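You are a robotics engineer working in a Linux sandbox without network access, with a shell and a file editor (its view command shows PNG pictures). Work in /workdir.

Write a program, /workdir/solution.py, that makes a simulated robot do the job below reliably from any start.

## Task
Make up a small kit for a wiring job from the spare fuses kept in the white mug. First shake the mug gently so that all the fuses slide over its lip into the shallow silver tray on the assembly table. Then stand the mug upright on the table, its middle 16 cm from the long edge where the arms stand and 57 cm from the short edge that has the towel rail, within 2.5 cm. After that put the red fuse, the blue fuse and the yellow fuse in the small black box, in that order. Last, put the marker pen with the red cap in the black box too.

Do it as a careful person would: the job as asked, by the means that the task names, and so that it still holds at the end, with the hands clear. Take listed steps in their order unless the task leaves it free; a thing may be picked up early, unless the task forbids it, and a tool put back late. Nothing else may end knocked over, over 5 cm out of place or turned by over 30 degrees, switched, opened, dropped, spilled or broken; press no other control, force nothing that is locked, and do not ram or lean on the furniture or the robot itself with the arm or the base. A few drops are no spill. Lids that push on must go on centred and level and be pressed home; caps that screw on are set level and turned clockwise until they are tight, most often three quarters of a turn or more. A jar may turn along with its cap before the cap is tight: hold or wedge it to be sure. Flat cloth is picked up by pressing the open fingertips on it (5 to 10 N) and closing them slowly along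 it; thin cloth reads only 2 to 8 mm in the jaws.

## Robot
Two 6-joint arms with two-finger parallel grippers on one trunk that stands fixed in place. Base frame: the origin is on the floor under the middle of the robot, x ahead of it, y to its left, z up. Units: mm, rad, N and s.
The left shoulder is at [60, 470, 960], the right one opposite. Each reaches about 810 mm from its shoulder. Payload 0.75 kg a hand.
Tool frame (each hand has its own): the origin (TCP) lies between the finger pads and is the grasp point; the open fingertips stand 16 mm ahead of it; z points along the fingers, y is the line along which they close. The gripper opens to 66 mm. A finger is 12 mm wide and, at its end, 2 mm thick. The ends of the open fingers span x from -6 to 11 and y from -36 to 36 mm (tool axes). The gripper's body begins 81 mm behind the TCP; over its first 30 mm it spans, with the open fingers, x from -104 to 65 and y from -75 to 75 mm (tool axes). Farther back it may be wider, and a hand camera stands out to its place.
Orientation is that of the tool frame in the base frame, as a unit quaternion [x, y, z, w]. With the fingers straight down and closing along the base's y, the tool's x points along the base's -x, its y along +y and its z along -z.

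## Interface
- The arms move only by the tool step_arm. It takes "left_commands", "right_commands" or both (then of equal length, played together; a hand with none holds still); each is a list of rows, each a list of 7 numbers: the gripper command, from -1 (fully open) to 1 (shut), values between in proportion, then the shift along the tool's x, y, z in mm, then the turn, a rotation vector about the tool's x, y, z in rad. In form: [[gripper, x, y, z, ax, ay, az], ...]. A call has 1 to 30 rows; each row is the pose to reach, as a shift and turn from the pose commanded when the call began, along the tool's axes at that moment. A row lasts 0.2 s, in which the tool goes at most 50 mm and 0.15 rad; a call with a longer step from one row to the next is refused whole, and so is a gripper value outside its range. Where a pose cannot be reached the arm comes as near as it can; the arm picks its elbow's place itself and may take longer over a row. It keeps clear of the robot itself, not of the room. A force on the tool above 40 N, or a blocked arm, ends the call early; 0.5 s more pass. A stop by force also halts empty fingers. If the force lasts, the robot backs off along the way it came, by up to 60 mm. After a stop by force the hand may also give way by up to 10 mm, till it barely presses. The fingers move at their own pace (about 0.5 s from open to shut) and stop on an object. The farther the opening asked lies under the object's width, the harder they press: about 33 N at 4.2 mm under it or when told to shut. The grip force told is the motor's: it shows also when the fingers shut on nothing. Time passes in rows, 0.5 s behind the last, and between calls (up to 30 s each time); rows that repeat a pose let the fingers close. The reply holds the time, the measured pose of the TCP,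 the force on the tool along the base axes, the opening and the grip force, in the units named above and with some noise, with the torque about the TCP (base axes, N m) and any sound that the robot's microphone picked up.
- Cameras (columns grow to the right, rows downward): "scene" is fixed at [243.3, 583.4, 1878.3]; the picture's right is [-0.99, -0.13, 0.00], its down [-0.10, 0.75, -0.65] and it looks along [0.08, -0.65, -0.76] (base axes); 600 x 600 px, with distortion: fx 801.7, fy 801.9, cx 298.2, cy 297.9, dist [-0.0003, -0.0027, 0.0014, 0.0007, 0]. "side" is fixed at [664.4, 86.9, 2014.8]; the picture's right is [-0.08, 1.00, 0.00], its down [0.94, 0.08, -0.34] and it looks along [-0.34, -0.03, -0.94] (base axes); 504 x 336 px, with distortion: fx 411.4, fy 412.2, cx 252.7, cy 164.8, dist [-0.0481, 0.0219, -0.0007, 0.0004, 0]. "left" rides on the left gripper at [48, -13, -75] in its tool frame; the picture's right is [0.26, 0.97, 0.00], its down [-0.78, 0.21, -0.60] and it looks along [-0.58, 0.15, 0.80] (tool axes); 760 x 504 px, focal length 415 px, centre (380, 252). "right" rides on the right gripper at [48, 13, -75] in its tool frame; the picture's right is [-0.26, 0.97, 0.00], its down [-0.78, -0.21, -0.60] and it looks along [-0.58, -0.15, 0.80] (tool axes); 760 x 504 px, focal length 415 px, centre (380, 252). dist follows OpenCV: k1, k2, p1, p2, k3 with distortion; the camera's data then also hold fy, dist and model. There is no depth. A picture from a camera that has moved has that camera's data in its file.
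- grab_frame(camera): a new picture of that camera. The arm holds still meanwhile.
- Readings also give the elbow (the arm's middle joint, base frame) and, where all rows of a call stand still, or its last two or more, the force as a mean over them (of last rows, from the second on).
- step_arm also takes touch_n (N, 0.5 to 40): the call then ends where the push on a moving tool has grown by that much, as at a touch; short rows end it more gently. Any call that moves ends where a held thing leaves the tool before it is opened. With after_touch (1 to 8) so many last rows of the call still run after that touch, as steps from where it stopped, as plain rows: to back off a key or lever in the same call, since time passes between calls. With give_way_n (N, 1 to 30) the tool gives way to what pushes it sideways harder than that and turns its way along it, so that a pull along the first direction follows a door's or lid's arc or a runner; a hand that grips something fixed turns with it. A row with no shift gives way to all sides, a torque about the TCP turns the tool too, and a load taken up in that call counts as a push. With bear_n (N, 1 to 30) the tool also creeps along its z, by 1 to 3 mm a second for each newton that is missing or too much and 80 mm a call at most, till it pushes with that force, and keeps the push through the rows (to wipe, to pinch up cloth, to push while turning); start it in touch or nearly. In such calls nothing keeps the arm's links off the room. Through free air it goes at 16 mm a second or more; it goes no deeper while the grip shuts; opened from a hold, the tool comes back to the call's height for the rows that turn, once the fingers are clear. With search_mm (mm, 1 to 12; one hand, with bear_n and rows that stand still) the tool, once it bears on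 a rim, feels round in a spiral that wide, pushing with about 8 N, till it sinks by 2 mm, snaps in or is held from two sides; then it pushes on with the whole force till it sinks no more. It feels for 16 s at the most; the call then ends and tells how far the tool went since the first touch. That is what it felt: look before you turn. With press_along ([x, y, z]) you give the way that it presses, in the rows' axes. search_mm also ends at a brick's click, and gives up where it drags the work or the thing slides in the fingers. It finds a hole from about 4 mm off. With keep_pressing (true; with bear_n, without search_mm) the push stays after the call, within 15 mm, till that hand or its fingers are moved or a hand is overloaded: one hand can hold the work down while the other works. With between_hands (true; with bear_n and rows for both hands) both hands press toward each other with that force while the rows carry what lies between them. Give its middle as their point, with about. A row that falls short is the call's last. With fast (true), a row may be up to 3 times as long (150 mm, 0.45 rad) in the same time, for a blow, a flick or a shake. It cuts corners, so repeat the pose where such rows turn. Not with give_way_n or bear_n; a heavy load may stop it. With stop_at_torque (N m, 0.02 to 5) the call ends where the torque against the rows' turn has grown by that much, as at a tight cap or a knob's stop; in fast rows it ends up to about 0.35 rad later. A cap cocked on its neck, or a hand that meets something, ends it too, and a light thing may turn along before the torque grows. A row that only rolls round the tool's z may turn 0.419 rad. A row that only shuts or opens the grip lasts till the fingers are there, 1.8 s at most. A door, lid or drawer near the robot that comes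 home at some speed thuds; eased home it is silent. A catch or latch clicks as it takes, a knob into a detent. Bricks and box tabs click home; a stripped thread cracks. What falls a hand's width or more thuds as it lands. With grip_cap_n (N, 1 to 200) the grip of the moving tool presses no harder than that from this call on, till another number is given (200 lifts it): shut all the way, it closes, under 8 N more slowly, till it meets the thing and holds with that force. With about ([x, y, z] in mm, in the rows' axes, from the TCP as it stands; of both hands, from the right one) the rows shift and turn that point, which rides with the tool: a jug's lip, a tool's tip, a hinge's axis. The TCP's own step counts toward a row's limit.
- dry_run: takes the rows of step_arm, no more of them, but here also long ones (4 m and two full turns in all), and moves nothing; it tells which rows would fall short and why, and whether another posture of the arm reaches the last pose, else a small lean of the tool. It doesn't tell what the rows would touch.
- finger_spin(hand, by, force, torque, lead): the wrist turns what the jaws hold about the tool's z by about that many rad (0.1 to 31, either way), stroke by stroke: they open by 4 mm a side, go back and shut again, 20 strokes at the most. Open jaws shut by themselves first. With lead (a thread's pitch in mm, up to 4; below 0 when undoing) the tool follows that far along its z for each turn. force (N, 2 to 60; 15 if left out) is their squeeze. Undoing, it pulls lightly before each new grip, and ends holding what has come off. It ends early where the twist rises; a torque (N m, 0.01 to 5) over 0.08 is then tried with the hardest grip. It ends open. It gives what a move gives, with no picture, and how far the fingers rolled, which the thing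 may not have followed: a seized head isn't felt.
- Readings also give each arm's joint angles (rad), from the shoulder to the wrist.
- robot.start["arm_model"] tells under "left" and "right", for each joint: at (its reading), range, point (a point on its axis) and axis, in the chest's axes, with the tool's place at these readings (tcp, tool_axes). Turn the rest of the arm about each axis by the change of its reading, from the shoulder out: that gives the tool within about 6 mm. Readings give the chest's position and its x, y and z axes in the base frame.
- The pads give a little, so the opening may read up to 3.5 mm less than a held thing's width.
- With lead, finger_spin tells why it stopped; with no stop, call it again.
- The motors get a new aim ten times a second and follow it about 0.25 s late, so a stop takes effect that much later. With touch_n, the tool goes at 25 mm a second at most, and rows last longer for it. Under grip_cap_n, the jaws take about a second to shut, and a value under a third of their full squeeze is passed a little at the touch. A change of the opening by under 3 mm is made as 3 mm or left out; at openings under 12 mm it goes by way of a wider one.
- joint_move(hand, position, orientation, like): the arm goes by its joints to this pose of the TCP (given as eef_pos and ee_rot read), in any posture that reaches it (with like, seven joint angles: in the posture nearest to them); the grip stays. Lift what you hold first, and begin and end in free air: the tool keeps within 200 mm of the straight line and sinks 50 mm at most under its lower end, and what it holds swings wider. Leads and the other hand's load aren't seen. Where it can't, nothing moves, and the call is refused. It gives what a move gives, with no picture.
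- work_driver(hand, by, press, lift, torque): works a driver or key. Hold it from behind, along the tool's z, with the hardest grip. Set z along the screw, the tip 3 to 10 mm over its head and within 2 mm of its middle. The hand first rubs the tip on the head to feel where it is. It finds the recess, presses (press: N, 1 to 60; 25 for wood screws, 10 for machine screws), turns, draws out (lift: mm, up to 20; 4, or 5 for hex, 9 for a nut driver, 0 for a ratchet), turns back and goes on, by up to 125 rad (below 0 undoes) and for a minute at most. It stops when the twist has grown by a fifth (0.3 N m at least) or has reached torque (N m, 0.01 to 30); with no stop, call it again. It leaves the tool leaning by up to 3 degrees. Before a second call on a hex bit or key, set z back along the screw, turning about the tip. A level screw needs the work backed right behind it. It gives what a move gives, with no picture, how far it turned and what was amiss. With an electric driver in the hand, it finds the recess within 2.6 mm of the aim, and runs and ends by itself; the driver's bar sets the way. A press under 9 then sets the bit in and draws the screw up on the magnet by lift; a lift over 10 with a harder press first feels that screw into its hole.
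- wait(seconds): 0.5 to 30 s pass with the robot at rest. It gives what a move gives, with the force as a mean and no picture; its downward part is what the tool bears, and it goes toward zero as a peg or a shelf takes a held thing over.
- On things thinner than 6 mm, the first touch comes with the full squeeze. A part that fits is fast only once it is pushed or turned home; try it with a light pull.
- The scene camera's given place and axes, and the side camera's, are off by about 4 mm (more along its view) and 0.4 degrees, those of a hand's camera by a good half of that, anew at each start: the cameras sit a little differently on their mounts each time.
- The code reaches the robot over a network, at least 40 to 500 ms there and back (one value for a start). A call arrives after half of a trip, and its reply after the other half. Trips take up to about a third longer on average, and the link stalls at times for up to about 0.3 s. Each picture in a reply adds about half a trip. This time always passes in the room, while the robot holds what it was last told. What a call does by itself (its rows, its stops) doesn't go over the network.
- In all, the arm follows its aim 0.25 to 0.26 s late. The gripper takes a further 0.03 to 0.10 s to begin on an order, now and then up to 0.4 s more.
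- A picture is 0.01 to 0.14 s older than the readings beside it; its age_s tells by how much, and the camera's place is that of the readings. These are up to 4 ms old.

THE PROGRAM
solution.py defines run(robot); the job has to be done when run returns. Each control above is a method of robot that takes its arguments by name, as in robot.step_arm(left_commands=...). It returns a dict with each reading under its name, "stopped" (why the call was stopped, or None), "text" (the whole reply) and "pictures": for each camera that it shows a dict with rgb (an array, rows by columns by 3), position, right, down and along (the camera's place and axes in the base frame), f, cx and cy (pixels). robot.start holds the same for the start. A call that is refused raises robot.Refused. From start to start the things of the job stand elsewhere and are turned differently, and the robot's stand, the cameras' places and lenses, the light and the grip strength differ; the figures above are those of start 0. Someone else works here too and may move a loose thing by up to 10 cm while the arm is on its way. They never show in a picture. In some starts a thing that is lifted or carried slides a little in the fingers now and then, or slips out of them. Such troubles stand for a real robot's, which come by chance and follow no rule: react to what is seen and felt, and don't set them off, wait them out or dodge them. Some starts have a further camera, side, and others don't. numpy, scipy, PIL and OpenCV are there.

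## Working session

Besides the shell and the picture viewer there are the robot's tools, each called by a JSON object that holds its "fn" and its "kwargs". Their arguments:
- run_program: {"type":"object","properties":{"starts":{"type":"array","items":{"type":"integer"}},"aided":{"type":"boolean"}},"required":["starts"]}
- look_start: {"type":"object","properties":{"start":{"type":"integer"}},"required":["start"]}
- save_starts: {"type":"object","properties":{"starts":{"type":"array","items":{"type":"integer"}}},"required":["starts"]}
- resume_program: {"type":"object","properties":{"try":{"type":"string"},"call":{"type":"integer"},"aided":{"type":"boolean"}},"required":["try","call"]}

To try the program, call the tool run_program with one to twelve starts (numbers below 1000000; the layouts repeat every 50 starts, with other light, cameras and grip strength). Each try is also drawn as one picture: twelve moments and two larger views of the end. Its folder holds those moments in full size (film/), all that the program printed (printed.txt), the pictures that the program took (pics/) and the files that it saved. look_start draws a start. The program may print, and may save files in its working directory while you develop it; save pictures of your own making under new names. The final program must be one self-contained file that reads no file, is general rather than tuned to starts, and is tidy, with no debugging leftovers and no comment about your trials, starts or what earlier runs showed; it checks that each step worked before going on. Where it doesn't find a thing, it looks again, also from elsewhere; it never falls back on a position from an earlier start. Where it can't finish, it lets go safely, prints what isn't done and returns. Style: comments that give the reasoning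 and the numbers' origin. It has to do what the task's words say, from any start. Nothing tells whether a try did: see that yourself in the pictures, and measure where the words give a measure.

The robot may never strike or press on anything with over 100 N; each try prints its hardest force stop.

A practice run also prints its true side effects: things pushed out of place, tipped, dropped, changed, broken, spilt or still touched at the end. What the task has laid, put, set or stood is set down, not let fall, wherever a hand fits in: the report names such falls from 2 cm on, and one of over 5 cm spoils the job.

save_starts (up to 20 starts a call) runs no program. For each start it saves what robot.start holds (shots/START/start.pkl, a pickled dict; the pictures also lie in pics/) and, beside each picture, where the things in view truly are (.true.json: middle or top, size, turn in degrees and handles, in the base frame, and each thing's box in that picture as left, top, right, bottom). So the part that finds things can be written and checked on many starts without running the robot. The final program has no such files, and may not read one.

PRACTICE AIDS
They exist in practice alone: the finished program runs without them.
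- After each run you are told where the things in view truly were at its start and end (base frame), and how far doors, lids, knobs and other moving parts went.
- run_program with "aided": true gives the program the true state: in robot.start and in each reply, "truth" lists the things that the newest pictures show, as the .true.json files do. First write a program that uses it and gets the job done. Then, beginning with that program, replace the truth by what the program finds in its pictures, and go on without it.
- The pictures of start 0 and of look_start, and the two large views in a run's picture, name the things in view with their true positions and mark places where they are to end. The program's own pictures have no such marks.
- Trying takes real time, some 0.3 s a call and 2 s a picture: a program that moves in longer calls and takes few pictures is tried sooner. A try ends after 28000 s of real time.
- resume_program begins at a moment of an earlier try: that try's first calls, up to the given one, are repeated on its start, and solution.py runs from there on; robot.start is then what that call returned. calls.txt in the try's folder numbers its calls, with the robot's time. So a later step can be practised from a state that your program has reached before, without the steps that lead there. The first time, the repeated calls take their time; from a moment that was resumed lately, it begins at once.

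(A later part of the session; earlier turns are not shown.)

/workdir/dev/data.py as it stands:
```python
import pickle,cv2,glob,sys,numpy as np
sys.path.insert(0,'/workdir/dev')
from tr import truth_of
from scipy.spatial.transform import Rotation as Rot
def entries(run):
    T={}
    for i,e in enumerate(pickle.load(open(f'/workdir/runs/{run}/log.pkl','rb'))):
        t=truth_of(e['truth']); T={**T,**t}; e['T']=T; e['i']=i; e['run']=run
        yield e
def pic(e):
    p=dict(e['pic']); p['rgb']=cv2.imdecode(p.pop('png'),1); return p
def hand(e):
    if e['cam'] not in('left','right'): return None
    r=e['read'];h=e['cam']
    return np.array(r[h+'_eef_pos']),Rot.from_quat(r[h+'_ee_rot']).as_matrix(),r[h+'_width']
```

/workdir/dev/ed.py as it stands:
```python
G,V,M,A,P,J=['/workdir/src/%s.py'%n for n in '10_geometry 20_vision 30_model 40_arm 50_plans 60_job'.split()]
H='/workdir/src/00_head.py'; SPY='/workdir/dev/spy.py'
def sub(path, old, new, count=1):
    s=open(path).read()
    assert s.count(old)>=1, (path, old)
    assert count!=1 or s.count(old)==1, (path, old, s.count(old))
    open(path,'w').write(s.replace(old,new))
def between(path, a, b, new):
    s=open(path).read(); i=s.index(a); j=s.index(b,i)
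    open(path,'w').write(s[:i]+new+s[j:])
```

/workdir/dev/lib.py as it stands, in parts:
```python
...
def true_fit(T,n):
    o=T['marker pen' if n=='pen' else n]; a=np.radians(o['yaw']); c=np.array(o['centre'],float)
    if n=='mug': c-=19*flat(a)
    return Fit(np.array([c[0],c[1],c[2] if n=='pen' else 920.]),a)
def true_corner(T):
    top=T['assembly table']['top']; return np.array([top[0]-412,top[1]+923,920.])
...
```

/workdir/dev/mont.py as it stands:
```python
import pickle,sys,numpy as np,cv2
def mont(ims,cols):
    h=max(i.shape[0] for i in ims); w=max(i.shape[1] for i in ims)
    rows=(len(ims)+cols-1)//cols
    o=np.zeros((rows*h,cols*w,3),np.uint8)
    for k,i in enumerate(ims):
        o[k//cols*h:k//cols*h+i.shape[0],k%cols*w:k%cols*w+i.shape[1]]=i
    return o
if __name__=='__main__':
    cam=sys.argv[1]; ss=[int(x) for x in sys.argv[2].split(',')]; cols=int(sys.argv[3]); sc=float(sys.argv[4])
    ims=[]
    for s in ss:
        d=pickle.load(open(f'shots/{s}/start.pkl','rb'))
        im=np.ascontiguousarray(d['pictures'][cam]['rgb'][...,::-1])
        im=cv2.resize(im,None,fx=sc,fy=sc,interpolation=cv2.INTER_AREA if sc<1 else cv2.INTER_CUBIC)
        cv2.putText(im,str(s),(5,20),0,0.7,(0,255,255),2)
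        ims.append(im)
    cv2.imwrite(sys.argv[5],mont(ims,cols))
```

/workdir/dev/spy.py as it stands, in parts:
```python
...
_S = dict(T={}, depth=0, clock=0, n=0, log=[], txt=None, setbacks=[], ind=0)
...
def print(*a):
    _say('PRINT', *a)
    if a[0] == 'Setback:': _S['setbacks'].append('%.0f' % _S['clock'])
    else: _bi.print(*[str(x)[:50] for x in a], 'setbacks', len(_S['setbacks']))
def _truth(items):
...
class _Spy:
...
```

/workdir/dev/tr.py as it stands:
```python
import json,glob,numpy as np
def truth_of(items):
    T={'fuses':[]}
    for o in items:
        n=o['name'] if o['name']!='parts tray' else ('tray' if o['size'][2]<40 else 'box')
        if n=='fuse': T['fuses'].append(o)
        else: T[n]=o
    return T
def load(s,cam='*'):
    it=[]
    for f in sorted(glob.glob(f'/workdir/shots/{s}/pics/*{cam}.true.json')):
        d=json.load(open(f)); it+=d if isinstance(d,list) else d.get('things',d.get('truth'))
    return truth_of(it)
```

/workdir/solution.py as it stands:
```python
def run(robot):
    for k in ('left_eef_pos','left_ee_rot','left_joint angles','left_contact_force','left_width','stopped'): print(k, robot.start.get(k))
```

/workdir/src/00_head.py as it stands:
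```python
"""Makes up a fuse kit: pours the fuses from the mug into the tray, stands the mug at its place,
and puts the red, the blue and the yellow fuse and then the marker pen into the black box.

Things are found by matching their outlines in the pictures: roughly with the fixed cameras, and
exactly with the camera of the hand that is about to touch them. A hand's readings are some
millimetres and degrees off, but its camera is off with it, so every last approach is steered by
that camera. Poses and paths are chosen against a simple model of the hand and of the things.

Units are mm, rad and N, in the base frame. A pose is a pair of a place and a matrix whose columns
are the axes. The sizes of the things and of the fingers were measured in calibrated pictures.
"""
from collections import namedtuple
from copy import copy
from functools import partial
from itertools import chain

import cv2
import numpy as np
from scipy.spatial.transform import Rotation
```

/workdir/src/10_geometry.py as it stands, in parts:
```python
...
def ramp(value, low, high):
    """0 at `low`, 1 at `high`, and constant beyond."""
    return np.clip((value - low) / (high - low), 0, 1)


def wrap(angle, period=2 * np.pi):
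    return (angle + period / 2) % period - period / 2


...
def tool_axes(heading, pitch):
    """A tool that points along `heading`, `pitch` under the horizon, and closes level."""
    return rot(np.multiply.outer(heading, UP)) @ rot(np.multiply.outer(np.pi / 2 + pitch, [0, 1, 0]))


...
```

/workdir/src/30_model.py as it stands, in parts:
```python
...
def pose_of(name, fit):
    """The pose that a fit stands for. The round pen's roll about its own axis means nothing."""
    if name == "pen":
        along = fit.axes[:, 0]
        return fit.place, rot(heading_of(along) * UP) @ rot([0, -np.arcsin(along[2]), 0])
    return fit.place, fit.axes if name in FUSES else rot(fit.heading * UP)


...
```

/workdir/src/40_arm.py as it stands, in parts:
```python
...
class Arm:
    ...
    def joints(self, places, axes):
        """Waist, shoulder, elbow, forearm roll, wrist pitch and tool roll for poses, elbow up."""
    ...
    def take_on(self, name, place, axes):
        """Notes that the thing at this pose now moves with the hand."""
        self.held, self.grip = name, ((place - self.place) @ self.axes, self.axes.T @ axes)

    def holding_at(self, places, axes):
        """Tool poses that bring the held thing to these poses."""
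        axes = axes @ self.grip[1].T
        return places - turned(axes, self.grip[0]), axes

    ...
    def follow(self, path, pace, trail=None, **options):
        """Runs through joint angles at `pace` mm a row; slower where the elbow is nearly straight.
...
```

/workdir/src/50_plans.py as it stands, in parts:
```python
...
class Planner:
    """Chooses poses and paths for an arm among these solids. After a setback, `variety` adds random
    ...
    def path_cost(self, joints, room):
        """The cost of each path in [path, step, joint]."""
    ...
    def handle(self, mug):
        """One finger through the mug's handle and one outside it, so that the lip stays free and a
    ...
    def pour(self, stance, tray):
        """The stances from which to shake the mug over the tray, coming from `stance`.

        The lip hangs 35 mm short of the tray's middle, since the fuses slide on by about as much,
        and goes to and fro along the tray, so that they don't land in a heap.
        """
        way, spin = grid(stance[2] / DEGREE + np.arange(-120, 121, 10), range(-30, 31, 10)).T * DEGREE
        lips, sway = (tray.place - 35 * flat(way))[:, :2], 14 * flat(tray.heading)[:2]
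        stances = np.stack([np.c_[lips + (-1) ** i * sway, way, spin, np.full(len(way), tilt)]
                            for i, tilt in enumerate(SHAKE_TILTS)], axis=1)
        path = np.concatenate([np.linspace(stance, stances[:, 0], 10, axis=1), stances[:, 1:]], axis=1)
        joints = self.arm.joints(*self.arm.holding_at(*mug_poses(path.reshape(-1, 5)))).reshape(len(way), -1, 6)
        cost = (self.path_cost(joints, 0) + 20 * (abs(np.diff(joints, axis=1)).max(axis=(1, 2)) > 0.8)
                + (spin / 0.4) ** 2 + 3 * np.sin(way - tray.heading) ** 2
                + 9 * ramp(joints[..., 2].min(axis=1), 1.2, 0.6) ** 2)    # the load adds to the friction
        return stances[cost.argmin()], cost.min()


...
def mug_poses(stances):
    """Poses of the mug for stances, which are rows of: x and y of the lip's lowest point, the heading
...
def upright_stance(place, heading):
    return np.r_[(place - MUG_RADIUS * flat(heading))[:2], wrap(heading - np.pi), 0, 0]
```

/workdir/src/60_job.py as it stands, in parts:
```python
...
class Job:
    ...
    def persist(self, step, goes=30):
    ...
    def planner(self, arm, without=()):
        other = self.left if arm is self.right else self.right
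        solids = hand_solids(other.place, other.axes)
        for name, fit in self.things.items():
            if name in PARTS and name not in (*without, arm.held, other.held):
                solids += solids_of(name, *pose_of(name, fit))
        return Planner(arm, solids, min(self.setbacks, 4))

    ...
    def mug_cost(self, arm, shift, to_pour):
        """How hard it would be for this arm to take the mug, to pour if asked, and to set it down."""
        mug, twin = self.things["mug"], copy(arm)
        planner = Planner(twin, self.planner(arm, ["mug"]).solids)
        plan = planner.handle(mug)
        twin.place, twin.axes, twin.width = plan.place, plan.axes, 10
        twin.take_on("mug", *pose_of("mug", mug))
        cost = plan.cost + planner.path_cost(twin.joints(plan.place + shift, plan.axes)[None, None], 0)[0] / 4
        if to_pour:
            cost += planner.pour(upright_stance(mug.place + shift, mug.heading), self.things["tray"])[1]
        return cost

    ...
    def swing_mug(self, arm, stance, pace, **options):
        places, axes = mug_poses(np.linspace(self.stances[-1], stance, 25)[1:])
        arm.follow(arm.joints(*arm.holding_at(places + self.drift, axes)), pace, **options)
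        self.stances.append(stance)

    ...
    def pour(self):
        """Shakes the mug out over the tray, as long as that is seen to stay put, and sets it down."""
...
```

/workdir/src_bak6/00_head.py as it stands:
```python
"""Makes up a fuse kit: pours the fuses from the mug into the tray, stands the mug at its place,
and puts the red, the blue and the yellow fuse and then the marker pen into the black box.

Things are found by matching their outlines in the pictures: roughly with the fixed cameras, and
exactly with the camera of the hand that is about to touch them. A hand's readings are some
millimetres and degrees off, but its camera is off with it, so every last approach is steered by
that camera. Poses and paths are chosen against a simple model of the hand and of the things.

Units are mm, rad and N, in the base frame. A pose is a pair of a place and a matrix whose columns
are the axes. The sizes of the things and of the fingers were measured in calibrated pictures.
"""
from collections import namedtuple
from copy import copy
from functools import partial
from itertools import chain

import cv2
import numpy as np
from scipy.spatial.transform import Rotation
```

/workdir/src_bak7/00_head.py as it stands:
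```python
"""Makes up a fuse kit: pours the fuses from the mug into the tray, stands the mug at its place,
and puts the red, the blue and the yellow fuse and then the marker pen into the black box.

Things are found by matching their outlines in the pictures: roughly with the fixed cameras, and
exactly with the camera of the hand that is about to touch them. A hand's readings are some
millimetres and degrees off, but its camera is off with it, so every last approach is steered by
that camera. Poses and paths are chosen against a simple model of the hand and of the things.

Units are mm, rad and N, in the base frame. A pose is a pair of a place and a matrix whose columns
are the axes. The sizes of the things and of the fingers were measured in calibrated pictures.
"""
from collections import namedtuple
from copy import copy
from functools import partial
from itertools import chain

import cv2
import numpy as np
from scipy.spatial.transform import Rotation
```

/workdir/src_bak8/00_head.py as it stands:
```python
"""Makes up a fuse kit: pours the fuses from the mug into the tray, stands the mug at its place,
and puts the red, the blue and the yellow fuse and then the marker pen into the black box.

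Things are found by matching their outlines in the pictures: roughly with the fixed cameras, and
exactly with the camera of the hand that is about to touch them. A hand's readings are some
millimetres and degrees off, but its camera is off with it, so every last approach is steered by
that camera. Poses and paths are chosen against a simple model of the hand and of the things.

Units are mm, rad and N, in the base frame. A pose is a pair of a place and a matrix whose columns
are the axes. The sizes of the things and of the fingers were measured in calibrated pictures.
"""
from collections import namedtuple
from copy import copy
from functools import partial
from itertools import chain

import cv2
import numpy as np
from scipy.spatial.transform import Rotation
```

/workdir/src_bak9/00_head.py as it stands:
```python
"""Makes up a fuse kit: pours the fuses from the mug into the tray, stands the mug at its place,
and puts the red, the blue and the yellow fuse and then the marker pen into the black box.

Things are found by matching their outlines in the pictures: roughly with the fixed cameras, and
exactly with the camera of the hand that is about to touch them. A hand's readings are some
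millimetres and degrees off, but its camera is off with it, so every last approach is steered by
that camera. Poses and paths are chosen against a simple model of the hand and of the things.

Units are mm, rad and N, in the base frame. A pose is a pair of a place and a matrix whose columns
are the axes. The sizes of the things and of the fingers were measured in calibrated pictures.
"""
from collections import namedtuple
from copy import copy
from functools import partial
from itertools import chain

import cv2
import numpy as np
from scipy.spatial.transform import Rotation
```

```bash
cd /workdir && head -50 dev/t_lay.py; echo -----; head -40 dev/t_pourz.py; echo ----; cat dev/lib.py; ls shots | head -80 | tr '\n' ' '
```

```text
from lib import *
for s in range(50):
    T=load(s); c=true_corner(T); st=pickle.load(open(f'/workdir/shots/{s}/start.pkl','rb'))
    r=lambda n:'%4.0f %5.0f %4.0f'%(*(true_fit(T,n).place-c)[:2],np.degrees(true_fit(T,n).heading))
    print('%2d c %3.0f %3.0f'%(s,*c[:2]),'| mug',r('mug'),'| tray',r('tray'),'| box',r('box'),'| pen',r('pen'),'|',len(T['fuses']),'side' if 'side' in st['pictures'] else '')
-----
import glob,re,numpy as np
for f in sorted(glob.glob('/workdir/runs/02[6-9]_start*/log.txt')+glob.glob('/workdir/runs/03*_start*/log.txt')):
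    E=[];arm='';ez=None;T=[];mv=''
    for l in open(f):
        m=re.search(r'take_mug = (\w+)',l)
        if m and not E: arm=m.group(1)
        m=re.search(r'refine mug .* ERR \[([^\]]+)\].*ttilt 0',l)
        if m and not E: ez=np.array(m.group(1).split(),float)
        m=re.search(r'true mug \[([^\]]+)\] (\d+) read \[([^\]]+)\]',l)
        if m: E.append(np.array(m.group(3).split(),float)-np.array(m.group(1).split(','),float)); T.append(int(m.group(2)))
    if E: print(f.split('/')[-2],arm,'grasp err',ez,'pour err',np.round(E[0]),np.round(E[min(4,len(E)-1)]),T[:5])
----
import glob,sys,pickle,time,cv2,numpy as np
sys.path.insert(0,'/workdir/dev')
from data import *
from tr import load
from mont import mont
np.set_printoptions(precision=1,suppress=True,linewidth=200)
for _f in sorted(glob.glob(__import__('os').environ.get('SRC','/workdir/src')+'/*.py')): exec(compile(open(_f).read(),_f,'exec'))
def true_fit(T,n):
    o=T['marker pen' if n=='pen' else n]; a=np.radians(o['yaw']); c=np.array(o['centre'],float)
    if n=='mug': c-=19*flat(a)
    return Fit(np.array([c[0],c[1],c[2] if n=='pen' else 920.]),a)
def true_corner(T):
    top=T['assembly table']['top']; return np.array([top[0]-412,top[1]+923,920.])
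def canvas(view,sc=1):
    im=np.ascontiguousarray(view.rgb[...,::-1]).copy()
    cs,_=cv2.findContours(view.open,cv2.RETR_LIST,cv2.CHAIN_APPROX_SIMPLE); cv2.drawContours(im,cs,-1,(255,0,255),1)
    return im if sc==1 else cv2.resize(im,None,fx=sc,fy=sc,interpolation=cv2.INTER_CUBIC)
def draw(view,name,fit,im=None,col=(0,255,0),sc=1):
    marks=SHAPES[name]
    if im is None: im=canvas(view,sc)
    R=rot(fit.tilt)@rot(fit.heading*UP); o=fit.place if name=='pen' or name in FUSES else view.pivot+rot(fit.tilt)@(fit.place-view.pivot)
    for m in marks:
        P=o+R@m[:3];t=R@m[3:6];c=P-view.eye
        if (R@m[6:9])@c>0: continue
        s=np.cross(t,c);d=np.linalg.norm(s);s/=d;r=m[9]
        P=P+np.cross(t,s)*r*r/d+s*r*np.sqrt(max(0,1-r*r/d/d))
        if (P-view.eye)@view.axes[2]<5: continue
        a,b=(np.clip(view.pixels(np.array([P-1.5*t,P+1.5*t]))*sc-0.5,-3000,3000)*16).astype(int)
        if m[10]==0: cv2.line(im,tuple(a),tuple(b),col,1,cv2.LINE_AA,4)
        elif name not in FUSES: cv2.circle(im,tuple((a+b)//2),24,(255,128,0),-1,cv2.LINE_AA,4)
    return im
_M={}
def view_of(e,at=None):
    p=pic(e); h=hand(e)
    if h:
        key=(e['run'],e['cam'])
        if key not in _M:
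            st=[x for x in entries(e['run']) if x['cam']==e['cam'] and hand(x)[2]>60][:3]
            _M[key]=max((mount_error(pic(x),*hand(x)) for x in st),key=lambda x:x[1])[0]
        p['position']=p['position']-h[1]@_M[key]
        if at is not None:
            Q=at[1]@h[1].T; p['position']=at[0]+Q@(p['position']-h[0])
            for k in('right','down','along'): p[k]=Q@p[k]
            h=(*at,h[2])
    return View(p,h)
def fs(f,t=None):
    return (f'err {f.place-t.place} yaw {np.degrees(wrap(f.heading-t.heading)):5.1f}' if t else f'at {f.place} {np.degrees(f.heading):.0f}')+f' tilt {np.degrees(f.tilt[:2])} q {f.quality:.2f} seen {f.seen:.2f} s {f.score:.2f}'
0 1 10 11 12 13 14 15 16 17 18 19 2 20 21 22 23 24 25 26 27 28 29 3 30 31 32 33 34 35 36 37 38 39 4 40 41 42 43 44 45 46 47 48 49 5 6 7 8 9 
```

```bash
cd /workdir && export OMP_NUM_THREADS=1 OPENBLAS_NUM_THREADS=1; cat > dev/t_pourplan.py <<'E'
from lib import *
class R: Refused=Exception
def job_of(s,rng=None):
    T=load(s); r=R(); r.start=pickle.load(open(f'/workdir/shots/{s}/start.pkl','rb')); job=Job(r)
    for n in ('mug','tray','box','pen'):
        f=true_fit(T,n)
        if rng is not None: f=f._replace(place=f.place+np.r_[rng.normal(size=2)*4,0],heading=f.heading+rng.normal()*0.04)
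        job.things[n]=f
    c=true_corner(T); job.things['edge']=Fit(np.array([c[0],0,920.]),0.)
    for a in job.arms:
        a.place,a.axes=np.r_[300,a.shoulder[1],TABLE+240],tool_axes(0,np.pi/2); a.at=a.joints(a.place,a.axes)
    return job
def detail(job,arm):
    mug,twin=job.things['mug'],copy(arm); pl=Planner(twin,job.planner(arm,['mug']).solids,min(job.setbacks,4)); plan=pl.handle(mug)
    twin.place,twin.axes,twin.width=plan.place,plan.axes,10; twin.take_on('mug',*pose_of('mug',mug))
    st0=upright_stance(mug.place,mug.heading); st,c=pl.pour(st0,job.things['tray'])
    path=np.vstack([np.linspace(st0,st[0],10),st[1:]]); j=twin.joints(*twin.holding_at(*mug_poses(path)))
    return job.mug_cost(arm,0*UP,True),j[:,2].min(),j[:,4].min(),j[:,4].max(),np.degrees(wrap(st[0,2]-job.things['tray'].heading,np.pi)),np.degrees(st[0,3]),pl.path_cost(j[None],0)[0]
if __name__=='__main__':
  for s in range(50):
    job=job_of(s); d=[detail(job,a) for a in job.arms]; b=int(d[1][0]<d[0][0])
    print('%2d'%s,'LR'[b],' | '.join('cost %6.1f elbow %.2f wrist %.2f-%.2f way %4.0f spin %3.0f path %5.1f'%x for x in (d[b],d[1-b])))
E
python dev/t_pourplan.py > v/pp0.txt; sort -k6 -n v/pp0.txt | head -24
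```

```text
17 L cost    6.7 elbow 0.84 wrist 0.69-1.08 way   45 spin   0 path   2.0 | cost  212.8 elbow 0.34 wrist 0.42-0.90 way  -45 spin -20 path 196.0
32 L cost    4.5 elbow 0.87 wrist 0.85-1.09 way   17 spin   0 path   1.6 | cost    5.8 elbow 0.88 wrist 0.62-1.19 way  -43 spin -30 path   0.1
43 L cost    7.0 elbow 0.89 wrist 0.60-1.01 way  -50 spin   0 path   2.9 | cost   17.0 elbow 0.56 wrist 0.51-0.85 way   30 spin -30 path   4.9
25 L cost    6.1 elbow 0.90 wrist 0.51-0.93 way   30 spin   0 path   3.1 | cost    7.7 elbow 0.91 wrist 0.44-0.85 way  -70 spin -30 path   1.3
 0 R cost    7.0 elbow 0.91 wrist 0.51-0.86 way   34 spin -30 path   2.3 | cost   15.2 elbow 0.57 wrist 0.51-0.93 way  -46 spin   0 path   4.7
 5 L cost    6.8 elbow 0.92 wrist 0.75-1.02 way  -78 spin   0 path   2.0 | cost   13.0 elbow 0.62 wrist 0.63-1.16 way   32 spin -20 path   2.4
18 R cost    4.2 elbow 0.93 wrist 0.67-1.18 way   36 spin -20 path   0.6 | cost    8.2 elbow 0.88 wrist 0.54-0.93 way  -64 spin   0 path   3.3
31 R cost    4.3 elbow 0.93 wrist 0.68-1.11 way  -37 spin -10 path   1.3 | cost    4.6 elbow 0.93 wrist 0.82-1.09 way   33 spin   0 path   1.8
19 L cost    5.3 elbow 0.94 wrist 0.78-1.04 way  -50 spin   0 path   1.9 | cost    6.4 elbow 0.91 wrist 0.72-1.17 way   60 spin -30 path   0.3
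34 L cost    5.9 elbow 0.95 wrist 0.75-1.23 way  -64 spin   0 path   1.9 | cost 1656.1 elbow 0.00 wrist 0.43-1.30 way    6 spin -10 path 724.4
21 L cost    4.8 elbow 0.97 wrist 0.63-1.04 way  -62 spin  10 path   1.0 | cost    6.0 elbow 0.88 wrist 0.50-0.94 way   38 spin -30 path   0.6
42 L cost    5.2 elbow 0.97 wrist 0.51-0.93 way   26 spin   0 path   3.2 | cost    6.5 elbow 0.93 wrist 0.57-1.00 way  -64 spin -30 path   0.6
41 L cost    4.9 elbow 0.98 wrist 0.81-1.14 way  -57 spin   0 path   1.6 | cost   14.0 elbow 0.62 wrist 0.46-0.88 way   43 spin -20 path   2.8
28 L cost    5.5 elbow 0.99 wrist 0.85-1.17 way  -78 spin   0 path   1.5 | cost   12.7 elbow 0.62 wrist 0.65-1.01 way   32 spin -10 path   2.7
 7 L cost    4.9 elbow 1.00 wrist 0.58-0.93 way  -25 spin   0 path   3.4 | cost    8.3 elbow 0.83 wrist 0.61-1.01 way   65 spin -30 path   0.7
30 L cost    4.1 elbow 1.00 wrist 0.54-1.01 way   46 spin  10 path   1.4 | cost   19.2 elbow 0.53 wrist 0.45-0.83 way  -54 spin -30 path   5.9
 6 L cost    4.5 elbow 1.02 wrist 0.64-1.06 way  -66 spin  10 path   1.0 | cost    5.8 elbow 0.88 wrist 0.50-0.92 way   34 spin -30 path   0.6
49 R cost    3.6 elbow 1.04 wrist 0.53-0.94 way  -25 spin -30 path   0.8 | cost    4.7 elbow 1.10 wrist 0.73-1.10 way   55 spin   0 path   2.4
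 3 L cost    3.3 elbow 1.05 wrist 0.65-1.04 way  -22 spin   0 path   2.4 | cost    7.9 elbow 0.88 wrist 0.49-0.99 way   78 spin -30 path   0.7
20 R cost    9.3 elbow 1.06 wrist 0.31-0.93 way   36 spin -10 path   7.0 | cost    9.6 elbow 1.41 wrist 0.58-1.14 way  -54 spin   0 path   7.6
47 L cost    1.6 elbow 1.07 wrist 0.85-1.20 way   19 spin  10 path   0.6 | cost    3.1 elbow 1.10 wrist 0.66-1.21 way  -31 spin -30 path   0.3
23 L cost    2.0 elbow 1.08 wrist 0.52-1.01 way   -9 spin  10 path   1.4 | cost   15.0 elbow 0.62 wrist 0.61-1.01 way  -89 spin -20 path   2.2
29 L cost    3.0 elbow 1.08 wrist 0.64-0.99 way  -41 spin  10 path   1.2 | cost    4.7 elbow 1.10 wrist 0.61-1.14 way   69 spin -30 path   0.1
 4 L cost    5.0 elbow 1.09 wrist 0.49-1.00 way  -69 spin  10 path   1.9 | cost    8.7 elbow 0.88 wrist 0.39-0.87 way   21 spin -20 path   5.0
```

```bash
cd /workdir && export OMP_NUM_THREADS=1 OPENBLAS_NUM_THREADS=1; python - <<'E'
import sys; sys.path.insert(0,'/workdir/dev')
from ed import *
sub(P,'''                + (spin / 0.4) ** 2 + 3 * np.sin(way - tray.heading) ** 2
                + 9 * ramp(joints[..., 2].min(axis=1), 1.2, 0.6) ** 2)    # the load adds to the friction
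''','''                + (spin / 0.4) ** 2 + 3 * np.sin(way - tray.heading) ** 2)
        # With this load, friction reads as the 40 N of a force stop once the elbow is at about 0.6.
        cost += 45 * (1 + self.variety) * ramp(joints[..., 2].min(axis=1), 1.2, 0.6) ** 4
''')
sub(J,'''        places, axes = mug_poses(np.linspace(self.stances[-1], stance, 25)[1:])
        arm.follow(arm.joints(*arm.holding_at(places + self.drift, axes)), pace, **options)
''','''        """Goes from the last stance to this one, or joins that way bit by bit if the arm was stopped off it."""
        places, axes = mug_poses(np.linspace(self.stances[-1], stance, 25))
        path = arm.joints(*arm.holding_at(places + self.drift, axes))
        arm.follow((path + np.linspace(arm.at - path[0], 0, 25))[1:], pace, **options)
''')
sub(J,'''        planner = Planner(twin, self.planner(arm, ["mug"]).solids)
''','''        planner = self.planner(arm, ["mug"])
        planner.arm = twin
''')
E
python dev/t_pourplan.py > v/pp1.txt; diff <(cut -c1-80 v/pp0.txt | cut -c1-5,17-70) <(cut -c1-80 v/pp1.txt| cut -c1-5,17-70); cat > dev/t_pp2.py <<'E'
from t_pourplan import *
rng=np.random.default_rng(1); out=[]
for s in (0,5,17,18,19,20,25,31,32,34,43,42,41,28,30):
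    r=[]
    for k in range(8):
        job=job_of(s,rng); d=[detail(job,a) for a in job.arms]; b=int(d[1][0]<d[0][0]); r.append('%s%.2f/%.0f'%('LR'[b],d[b][1],d[b][0]))
    print(s,*r)
E
cd dev; python t_pp2.py
```

```text
6c6
<  5 L  elbow 0.92 wrist 0.75-1.02 way  -78 spin   0 path   2
---
>  5 L  elbow 1.01 wrist 0.54-1.01 way  -68 spin   0 path   3
18c18
< 17 L  elbow 0.84 wrist 0.69-1.08 way   45 spin   0 path   2
---
> 17 L  elbow 0.95 wrist 0.48-1.08 way   55 spin   0 path   3
20c20
< 19 L  elbow 0.94 wrist 0.78-1.04 way  -50 spin   0 path   1
---
> 19 L  elbow 1.04 wrist 0.57-0.93 way  -40 spin   0 path   3
33c33
< 32 L  elbow 0.87 wrist 0.85-1.09 way   17 spin   0 path   1
---
> 32 L  elbow 1.00 wrist 0.64-0.99 way   27 spin   0 path   3
0 R0.90/6 R0.96/7 R0.94/5 R0.97/7 R0.90/7 R0.90/6 R0.93/8 R0.88/7
5 L0.98/7 L1.00/7 L1.02/6 L1.02/7 L1.01/7 L1.00/6 L1.01/7 L0.97/7
17 L0.91/6 L0.87/9 L0.94/7 L0.93/8 L0.92/6 L0.95/8 L0.96/7 L0.92/7
18 R0.98/4 R0.96/4 R0.94/4 R0.97/4 R0.93/5 R0.92/4 R0.91/5 R0.94/4
19 L1.04/5 L0.99/5 L0.97/5 L1.04/5 L0.96/5 L1.05/5 L1.05/5 L0.98/4
20 L1.44/8 L1.42/8 L1.40/16 L1.43/7 L1.40/12 L1.39/17 L1.40/11 R1.06/16
25 L0.91/6 R0.93/7 L0.93/7 L0.88/7 L0.88/7 L0.92/6 L0.89/7 R0.97/7
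31 R0.96/4 R0.91/4 R1.00/2 L1.02/4 L0.99/5 R0.96/4 L0.95/5 R0.96/4
32 R0.93/5 L0.97/5 L0.93/5 L0.92/4 L1.00/4 L0.92/4 L1.01/4 L1.00/4
34 L0.94/7 L0.91/7 L0.97/5 L0.98/6 L0.91/7 L0.96/6 L1.00/5 L0.97/6
43 L0.93/6 L0.90/8 L0.88/9 L0.88/8 L0.89/9 L0.88/8 L0.92/7 L0.95/6
42 L0.93/6 L0.97/6 L0.99/4 L0.94/5 L0.91/5 L1.00/5 L0.97/4 L0.98/5
41 L1.10/4 L1.06/4 L1.10/4 L1.06/5 L1.00/4 L1.07/5 L1.06/5 L1.04/4
28 L1.03/5 L0.97/5 L0.96/5 L1.02/5 L1.02/5 L1.02/5 L0.99/5 L0.99/5
30 L1.08/4 L1.06/3 L0.98/3 L0.97/4 L1.00/3 L1.04/4 L0.98/5 L0.98/4
```

```bash
cd /workdir && diff -r src_bak9 src; cat > dev/x5.py <<'E'
_mc = Job.mug_cost
Job.mug_cost = lambda s, arm, *a: _mc(s, arm, *a) - (1000 if arm is s.left and not s.setbacks and not s.tried else 0)
_ramp = ramp
def ramp(v, lo, hi):
    r = _ramp(v, lo, hi)
    return np.sqrt(r) * 0.669 if (lo, hi) == (1.2, 0.6) and not _S['job'].setbacks else r    # the old price, on the first go
def run(robot):
    _truth(robot.start['truth']); job = Job(_Spy(robot))
    try:
        job.persist(job.get_bearings); _bi.print(job.persist(job.pour, 8))
    finally: _pk.dump(_S['log'], open('fits.pkl', 'wb'))
E
cat src/*.py dev/spy.py dev/x5.py > solution.py
```

```text
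diff -r src_bak9/50_plans.py src/50_plans.py
164,165c164,166
<                 + (spin / 0.4) ** 2 + 3 * np.sin(way - tray.heading) ** 2
<                 + 9 * ramp(joints[..., 2].min(axis=1), 1.2, 0.6) ** 2)    # the load adds to the friction
---
>                 + (spin / 0.4) ** 2 + 3 * np.sin(way - tray.heading) ** 2)
>         # With this load, friction reads as the 40 N of a force stop once the elbow is at about 0.6.
>         cost += 45 * (1 + self.variety) * ramp(joints[..., 2].min(axis=1), 1.2, 0.6) ** 4
diff -r src_bak9/60_job.py src/60_job.py
265c265,266
<         planner = Planner(twin, self.planner(arm, ["mug"]).solids)
---
>         planner = self.planner(arm, ["mug"])
>         planner.arm = twin
299,300c300,303
<         places, axes = mug_poses(np.linspace(self.stances[-1], stance, 25)[1:])
<         arm.follow(arm.joints(*arm.holding_at(places + self.drift, axes)), pace, **options)
---
>         """Goes from the last stance to this one, or joins that way bit by bit if the arm was stopped off it."""
>         places, axes = mug_poses(np.linspace(self.stances[-1], stance, 25))
>         path = arm.joints(*arm.holding_at(places + self.drift, axes))
>         arm.follow((path + np.linspace(arm.at - path[0], 0, 25))[1:], pace, **options)
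379a383
>         depth = -1.5 if self.topmost([name]) else 2    # deeper, the fingertips would pinch a fuse under it too
381c385
<         if arm.press(place - 2 * UP, axes) > 9:
---
>         if arm.press(place - depth * UP, axes) > 9:
406c410
<         self.tried.append("let go")
---
>         self.tried.append(f"let go in the {container}")
484c488
<     def fetch_fuse(self, name):
---
>     def fetch_fuse(self, name, seen_in_box=False):
489c493,495
<         if name not in lying:
---
>         if name not in lying and seen_in_box:    # it came along with an earlier one, so it goes in anew, in its turn
>             self.tried.append("anew")
>         elif name not in lying:
557,559c563,566
<         boxed = self.fuses_in("box")
<         if name in boxed:
<             if self.tried:
---
>         seen = name in self.fuses_in("box")
>         if name in FUSES:
>             # A glint on the rim may pass for a fuse, so one look counts only if the hand has put it there.
>             if seen and ("let go in the box" in self.tried or self.tried.count("anew") > 2):
561,563c568
<             self.tried.append("again")    # it came along with an earlier one, so it goes in once more, in its turn
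<         elif name in FUSES:
<             self.fetch_fuse(name)
---
>             self.fetch_fuse(name, seen)
565,571c570,575
<         else:
<             self.locate(self.right, name)
<             box, (place, axes) = self.things["box"], pose_of(name, self.things[name])
<             ends = place + np.outer((-1, 1), axes[:, 0]) * PEN_SIZE[0] / 2
<             # With an end on the rim, the pen would be 9 mm higher than that.
<             if gap(room_in("box", box), ends).max() < 6 and ends[:, 2].max() < box.place[2] + BOX_SIZE[2] + 2:
<                 return True
---
>         self.locate(self.right, name)
>         box, (place, axes) = self.things["box"], pose_of(name, self.things[name])
>         ends = place + np.outer((-1, 1), axes[:, 0]) * PEN_SIZE[0] / 2
>         # With an end on the rim, the pen would be 9 mm higher than that.
>         if gap(room_in("box", box), ends).max() < 6 and ends[:, 2].max() < box.place[2] + BOX_SIZE[2] + 2:
>             return True
```

{"fn": "run_program", "kwargs": {"starts": [1000], "aided": true}}

```text
start 1000: the program ran to its end; ended at 161 s after 70 calls; force stops 2, the hardest at 40 N; side effects: none; picture: runs/043_start1000/film.png
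truly, at the start (base frame, mm): mug middle [462.0, 80.0, 967.0], turned 180.0 degrees; parts tray middle [520.0, -98.0, 935.0], turned -94.0 degrees; assembly table top [732.0, -273.0, 920.0], turned -90.0 degrees; fuse middle [482.0, 68.0, 931.0], turned -90.0 degrees; parts tray middle [389.0, -360.0, 947.0], turned -6.0 degrees; fuse middle [482.0, 92.0, 936.0], turned -90.0 degrees; fuse middle [482.0, 95.0, 943.0], turned -98.0 degrees; marker pen middle [365.0, -116.0, 929.0], turned 88.0 degrees; radiator cap middle [620.0, 385.0, 935.0], turned -10.0 degrees; cap tester pump handle middle [706.0, 470.0, 1063.0], turned to -0.0 degrees (shut 0.0, open 35.0); fuel injector middle [625.0, -220.0, 995.0], turned -90.0 degrees
truly, at the end (base frame, mm): mug middle [467.0, 72.0, 967.0], turned -174.0 degrees; parts tray middle [520.0, -98.0, 935.0], turned -94.0 degrees; assembly table top [732.0, -273.0, 920.0], turned -90.0 degrees; fuse middle [545.0, -111.0, 928.0], turned 149.0 degrees; parts tray middle [389.0, -360.0, 947.0], turned -6.0 degrees; fuse middle [484.0, -154.0, 928.0], turned -6.0 degrees; fuse middle [494.0, -74.0, 938.0], turned -150.0 degrees; marker pen middle [365.0, -116.0, 929.0], turned 88.0 degrees; fuel injector middle [625.0, -220.0, 995.0], turned -90.0 degrees; spanner middle [625.0, -30.0, 923.0], turned -86.0 degrees; tappet middle [715.0, -150.0, 947.0], turned -90.0 degrees; tappet middle [711.0, -195.0, 947.0], turned -90.0 degrees; fitted oil filter middle [750.0, -60.0, 1028.0], turned -90.0 degrees; tappet middle [707.0, -240.0, 947.0], turned -90.0 degrees; test port plug middle [750.0, 25.0, 973.0], turned -90.0 degrees; piston middle [720.0, -330.0, 972.0], turned -70.0 degrees
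truly, parts that move: cap tester pump handle turns from 0 (shut) to 35 (open) degrees: -0 at the start, -0 to -0 on the way, -0 at the end; cap tester bleed button slides from 0 (shut) to 6 (open) mm: -0 at the start, -0 to -0 on the way, -0 at the end; ring filer crank turns from 0 (shut) to 360 (open) degrees: 0 at the start, 0 to 0 on the way, 0 at the end
True
```

```bash
cd /workdir && R=$(ls -d runs/*_start1000 | tail -1); echo $R; sed -n '/take_mug = /,$p' $R/log.txt | grep -v "LOAD\|PIC" | cut -c1-170 | head -90
```

```text
runs/043_start1000
  63.6   take_mug = left 
  63.6   pour = [] 20.2 
  63.6   swing_mug left [ 496.6 -104.4    0.8    0.     1.5] 12
  69.5    .31 l 23 [ 459.3 -146.7 1084.7] F [-16.  20.  -1.] w 10.5 29.9 J [82 83 56]  
  69.5      #13 tray_stays True seen 0.44 drop 0.00 true mug [462.0, -151.0, 1036.0] 85 read [ 458.8 -151.3 1033.5] fuses [[439.0, -177.0, 1002.0], [447.0, -156.0, 1003.0
  69.5   swing_mug left [ 494.8 -132.4    0.8    0.     1.7] 4
  73.3    .33 l 11 [ 475.5 -156.7 1075.8] F [-18.  22.   0.] w 10.5 29.9 J [94 73 58]  
  73.3      #14 tray_stays True seen 0.35 drop 0.00 true mug [468.0, -170.0, 1030.0] 100 read [ 465.  -170.4 1027.4] fuses [[441.0, -202.0, 1006.0], [472.0, -159.0, 983.0
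  73.3   swing_mug left [ 496.6 -104.4    0.8    0.     1.9] 4
  78.7    .35 l 18 [ 493.1 -116.4 1072.6] F [ 24. -25.  -8.] w 10.5 29.9 J [86 94 71]  
  78.7      #15 tray_stays True seen 0.37 drop 0.01 true mug [481.0, -134.0, 1030.0] 108 read [ 477.9 -134.4 1026.9] fuses [[469.0, -149.0, 997.0], [488.0, -121.0, 978.0]
  78.7   swing_mug left [ 494.8 -132.4    0.8    0.     2. ] 4
  83.6    .37 l 16 [ 497.7 -133.8 1082.7] F [-17.  22.  -0.] w 10.5 30.1 J [95 78 69]  
  83.6      #16 tray_stays True seen 0.33 drop -0.01 true mug [481.0, -156.0, 1043.0] 116 read [ 478.2 -156.1 1040.7] fuses [[545.0, -111.0, 928.0], [494.0, -74.0, 938.0]
  83.6   swing_mug left [ 496.6 -104.4    0.8    0.     2.1] 4
  89.1    .39 l 19 [ 511.5  -97.7 1069.5] F [ 21. -20.  -9.] w 10.5 30.7 J [90 97 83]  
  89.1      #17 tray_stays True seen 0.35 drop 0.02 true mug [492.0, -123.0, 1035.0] 124 read [ 487.6 -123.6 1032.1] fuses [[545.0, -111.0, 928.0], [484.0, -154.0, 928.0]
  89.1   swing_mug left [ 494.8 -132.4    0.8    0.     2.3] 4
  93.8    .41 l 15 [ 519.5 -112.8 1073.9] F [-24.  23.  -0.] w 10.5 29.7 J [99 82 80]  
  93.8  pour = False 
  93.8  pour 
  93.8   set_mug_down left
  93.8    swing_mug left [ 496.6 -104.4    0.8    0.     1.5] 12
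  95.6     .42 l 12 [ 512.1 -119.6 1058.6] F [-12.  13.  -0.] w 10.5 29.9 J [98 84 77] stopped in row 5 (left hand): the force on the tool passed i ['stops so far: 1, the
  95.6  PRINT Setback: the left arm was stopped: stopped in row 5 (left hand): the force on the tool passed its limit at 40 N (the readings are from after the stop); the 
  95.6  recover 
  97.3   .43 l 4 [ 512.5 -119.4 1059.7] F [-11.  10.   0.] w 10.5 29.7 J [98 84 77]  ['stops so far: 1, the hardest at 40 N']
  97.3   fold 
 100.1    .44 l 18 [ 514.9 -120.7 1054.1] F [ 8. -9.  0.] w 10.5 30.3 J [97 84 71] stopped in row 10 (left hand): the force on the tool passed  ['stops so far: 2, the har
 100.1  PRINT Setback: the left arm was stopped: stopped in row 10 (left hand): the force on the tool passed its limit at 40 N (the readings are from after the stop); the
 100.1  recover 
 101.8   .45 l 4 [ 514.8 -120.7 1053.6] F [-1.  2.  0.] w 10.5 30.4 J [97 84 71]  ['stops so far: 2, the hardest at 40 N']
 101.8   fold 
 106.3    .46 l 18 [ 501.8 -107.6 1153.3] F [ 14. -14.  -6.] w 10.5 29.9 J [78 84 61]  ['stops so far: 2, the hardest at 40 N']
 110.2    .47 l 15 [ 492.2  -97.4 1083.2] F [ 4. -4.  3.] w 10.5 30.0 J [ 79 109  76]  ['stops so far: 2, the hardest at 40 N']
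 111.8   .48 r 4 [ 299.5 -472.4 1156.2] F [ 1. -0.  0.] w 66.0 0.1 J [-34 159 190]  ['stops so far: 2, the hardest at 40 N']
 111.8  pour 
 111.8   set_mug_down left
 111.8    swing_mug left [ 496.6 -104.4    0.8    0.     1.5] 12
 115.5     .49 l 14 [ 457.5 -146.8 1083.1] F [-17.  21.  -3.] w 10.5 29.6 J [81 85 55]  ['stops so far: 2, the hardest at 40 N']
 115.5    swing_mug left [518.6  89.2   0.1   0.    0. ] 12
 121.4     .50 l 25 [ 410.4   74.2 1030.5] F [ 18. -12.  -2.] w 10.2 30.7 J [ 23 167  84]  ['stops so far: 2, the hardest at 40 N']
 121.4    check_grip left _
 121.4        #18 refine mug [479.7  75.3 972.8] h -177 tilt [2.  1.4] q 0.74 seen 0.18 ERR [-4.3 -1.4 -0.7] yaw 1.1 ttilt 7 0.7s
 125.4    .52 l 7 [ 407.7   72.5 1011.2] F [ 2. -2.  4.] w 10.2 29.9 J [ 25 174  80]  ['stops so far: 2, the hardest at 40 N']
 126.9     .53 l 3 [ 409.2   74.6 1004.3] F [ 4. -2.  4.] w 10.2 29.7 J [ 25 176  78]  ['stops so far: 2, the hardest at 40 N']
 128.3     .54 l 3 [408.3  73.6 997.2] F [-0. -1.  2.] w 10.2 29.4 J [ 26 177  78]  ['stops so far: 2, the hardest at 40 N']
 129.9     .55 l 3 [407.5  73.4 991. ] F [ 3. -1.  3.] w 10.2 30.3 J [ 27 177  78]  ['stops so far: 2, the hardest at 40 N']
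 131.3     .56 l 3 [409.4  75.1 982.7] F [ 3. -1.  3.] w 10.2 29.7 J [ 28 179  76]  ['stops so far: 2, the hardest at 40 N']
 132.8     .57 l 3 [410.1  73.3 981. ] F [ 3. -2.  5.] w 10.2 29.8 J [ 29 179  76]  ['stops so far: 2, the hardest at 40 N']
 134.1     .58 l 2 [410.   73.2 980.3] F [ 2. -0.  6.] w 10.2 30.2 J [ 29 179  76]  ['stops so far: 2, the hardest at 40 N']
 135.4     .59 l 2 [409.8  72.9 979.6] F [ 2. -0.  8.] w 10.2 30.0 J [ 29 179  76]  ['stops so far: 2, the hardest at 40 N']
 137.1     .60 l 4 [408.8  72.7 976.8] F [ 0.  1. 10.] w 10.5 29.5 J [ 30 180  76]  ['stops so far: 2, the hardest at 40 N']
 138.4     .61 l 2 [408.9  72.3 976.4] F [ 3.  0. 14.] w 10.5 30.2 J [ 30 180  76]  ['stops so far: 2, the hardest at 40 N']
 139.7     .62 l 2 [408.9  72.  976.2] F [ 1.  2. 14.] w 10.5 29.7 J [ 30 180  76]  ['stops so far: 2, the hardest at 40 N']
 142.6     .63 l 10 [408.5  72.2 976. ] F [ 6. -6. -7.] w 10.5 29.9 J [ 30 180  76]  ['stops so far: 2, the hardest at 40 N']
 144.1     .64 l 3 [409.1  72.1 977.1] F [-6.  6. -0.] w 10.5 30.0 J [ 30 180  76]  ['stops so far: 2, the hardest at 40 N']
 144.1    press = 6.9 | off [ 0.5 -1.9  7.8]
 146.2    .65 l 6 [409.3  71.9 977.4] F [-4.  3.  2.] w 10.8 4.3 J [ 30 180  76]  ['stops so far: 2, the hardest at 40 N']
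 148.9    .66 l 4 [409.1  71.9 977.3] F [-2.  1. -1.] w 34.1 0.1 J [ 30 180  76]  ['stops so far: 2, the hardest at 40 N']
 152.4    .67 l 13 [ 404.6  138.9 1020.6] F [14. -9. -2.] w 34.1 0.0 J [ 12 188  92]  ['stops so far: 2, the hardest at 40 N']
 156.5   .68 l 16 [ 305.7  478.6 1155.2] F [ 0. -1. -9.] w 34.1 0.1 J [-33 159 187]  ['stops so far: 2, the hardest at 40 N']
 156.5   fuses_in tray
 156.5    locate right tray
 156.5     viewpoint = Plan(3.7 at [ 441.6 -129.9 1067.9] h 25 p 78 open 66) 
 160.1     .69 r 13 [ 438.1 -124.4 1071. ] F [-17. -16.  -9.] w 66.0 0.1 J [ 42  96 156]  ['stops so far: 2, the hardest at 40 N']
 160.1        #19 search tray [ 521.  -100.7  915.7] h 86 tilt [-1.9 -0.1] q 0.91 seen 0.71 ERR [ 1.  -2.7 -4.3] yaw -0.5 ttilt 0 0.5s
 160.1       #20 find_fuse red fuse [ 543.1 -118.8  925.4] h 327 tilt [-0.5 -0.3] q 0.92 seen 0.84 ERR [ 1.3 -2.7 -2.6] yaw -1.6 ttilt 0 2.1s
 160.1       #21 find_fuse blue fuse [ 485.  -162.3  924.5] h -7 tilt [-2.2 -1.9] q 0.93 seen 0.65 ERR [ 1.8 -2.3 -3.7] yaw -1.1 ttilt 180 1.8s
 160.1       #22 find_fuse yellow fuse [493.9 -70.6 935.6] h 201 tilt [ 33.5 -84.1] q 0.92 seen 0.84 ERR [ 2.1 -2.2 -2.5] yaw -9.3 ttilt 90 1.7s
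 160.1   fuses_in = red fuse blue fuse yellow fuse 
 160.1      TRUE fuses [([545.0, -111.0, 928.0], 149.0, 0), ([484.0, -154.0, 928.0], -6.0, 180), ([494.0, -74.0, 938.0], -150.0, 90)]
 160.1  pour = True 
```

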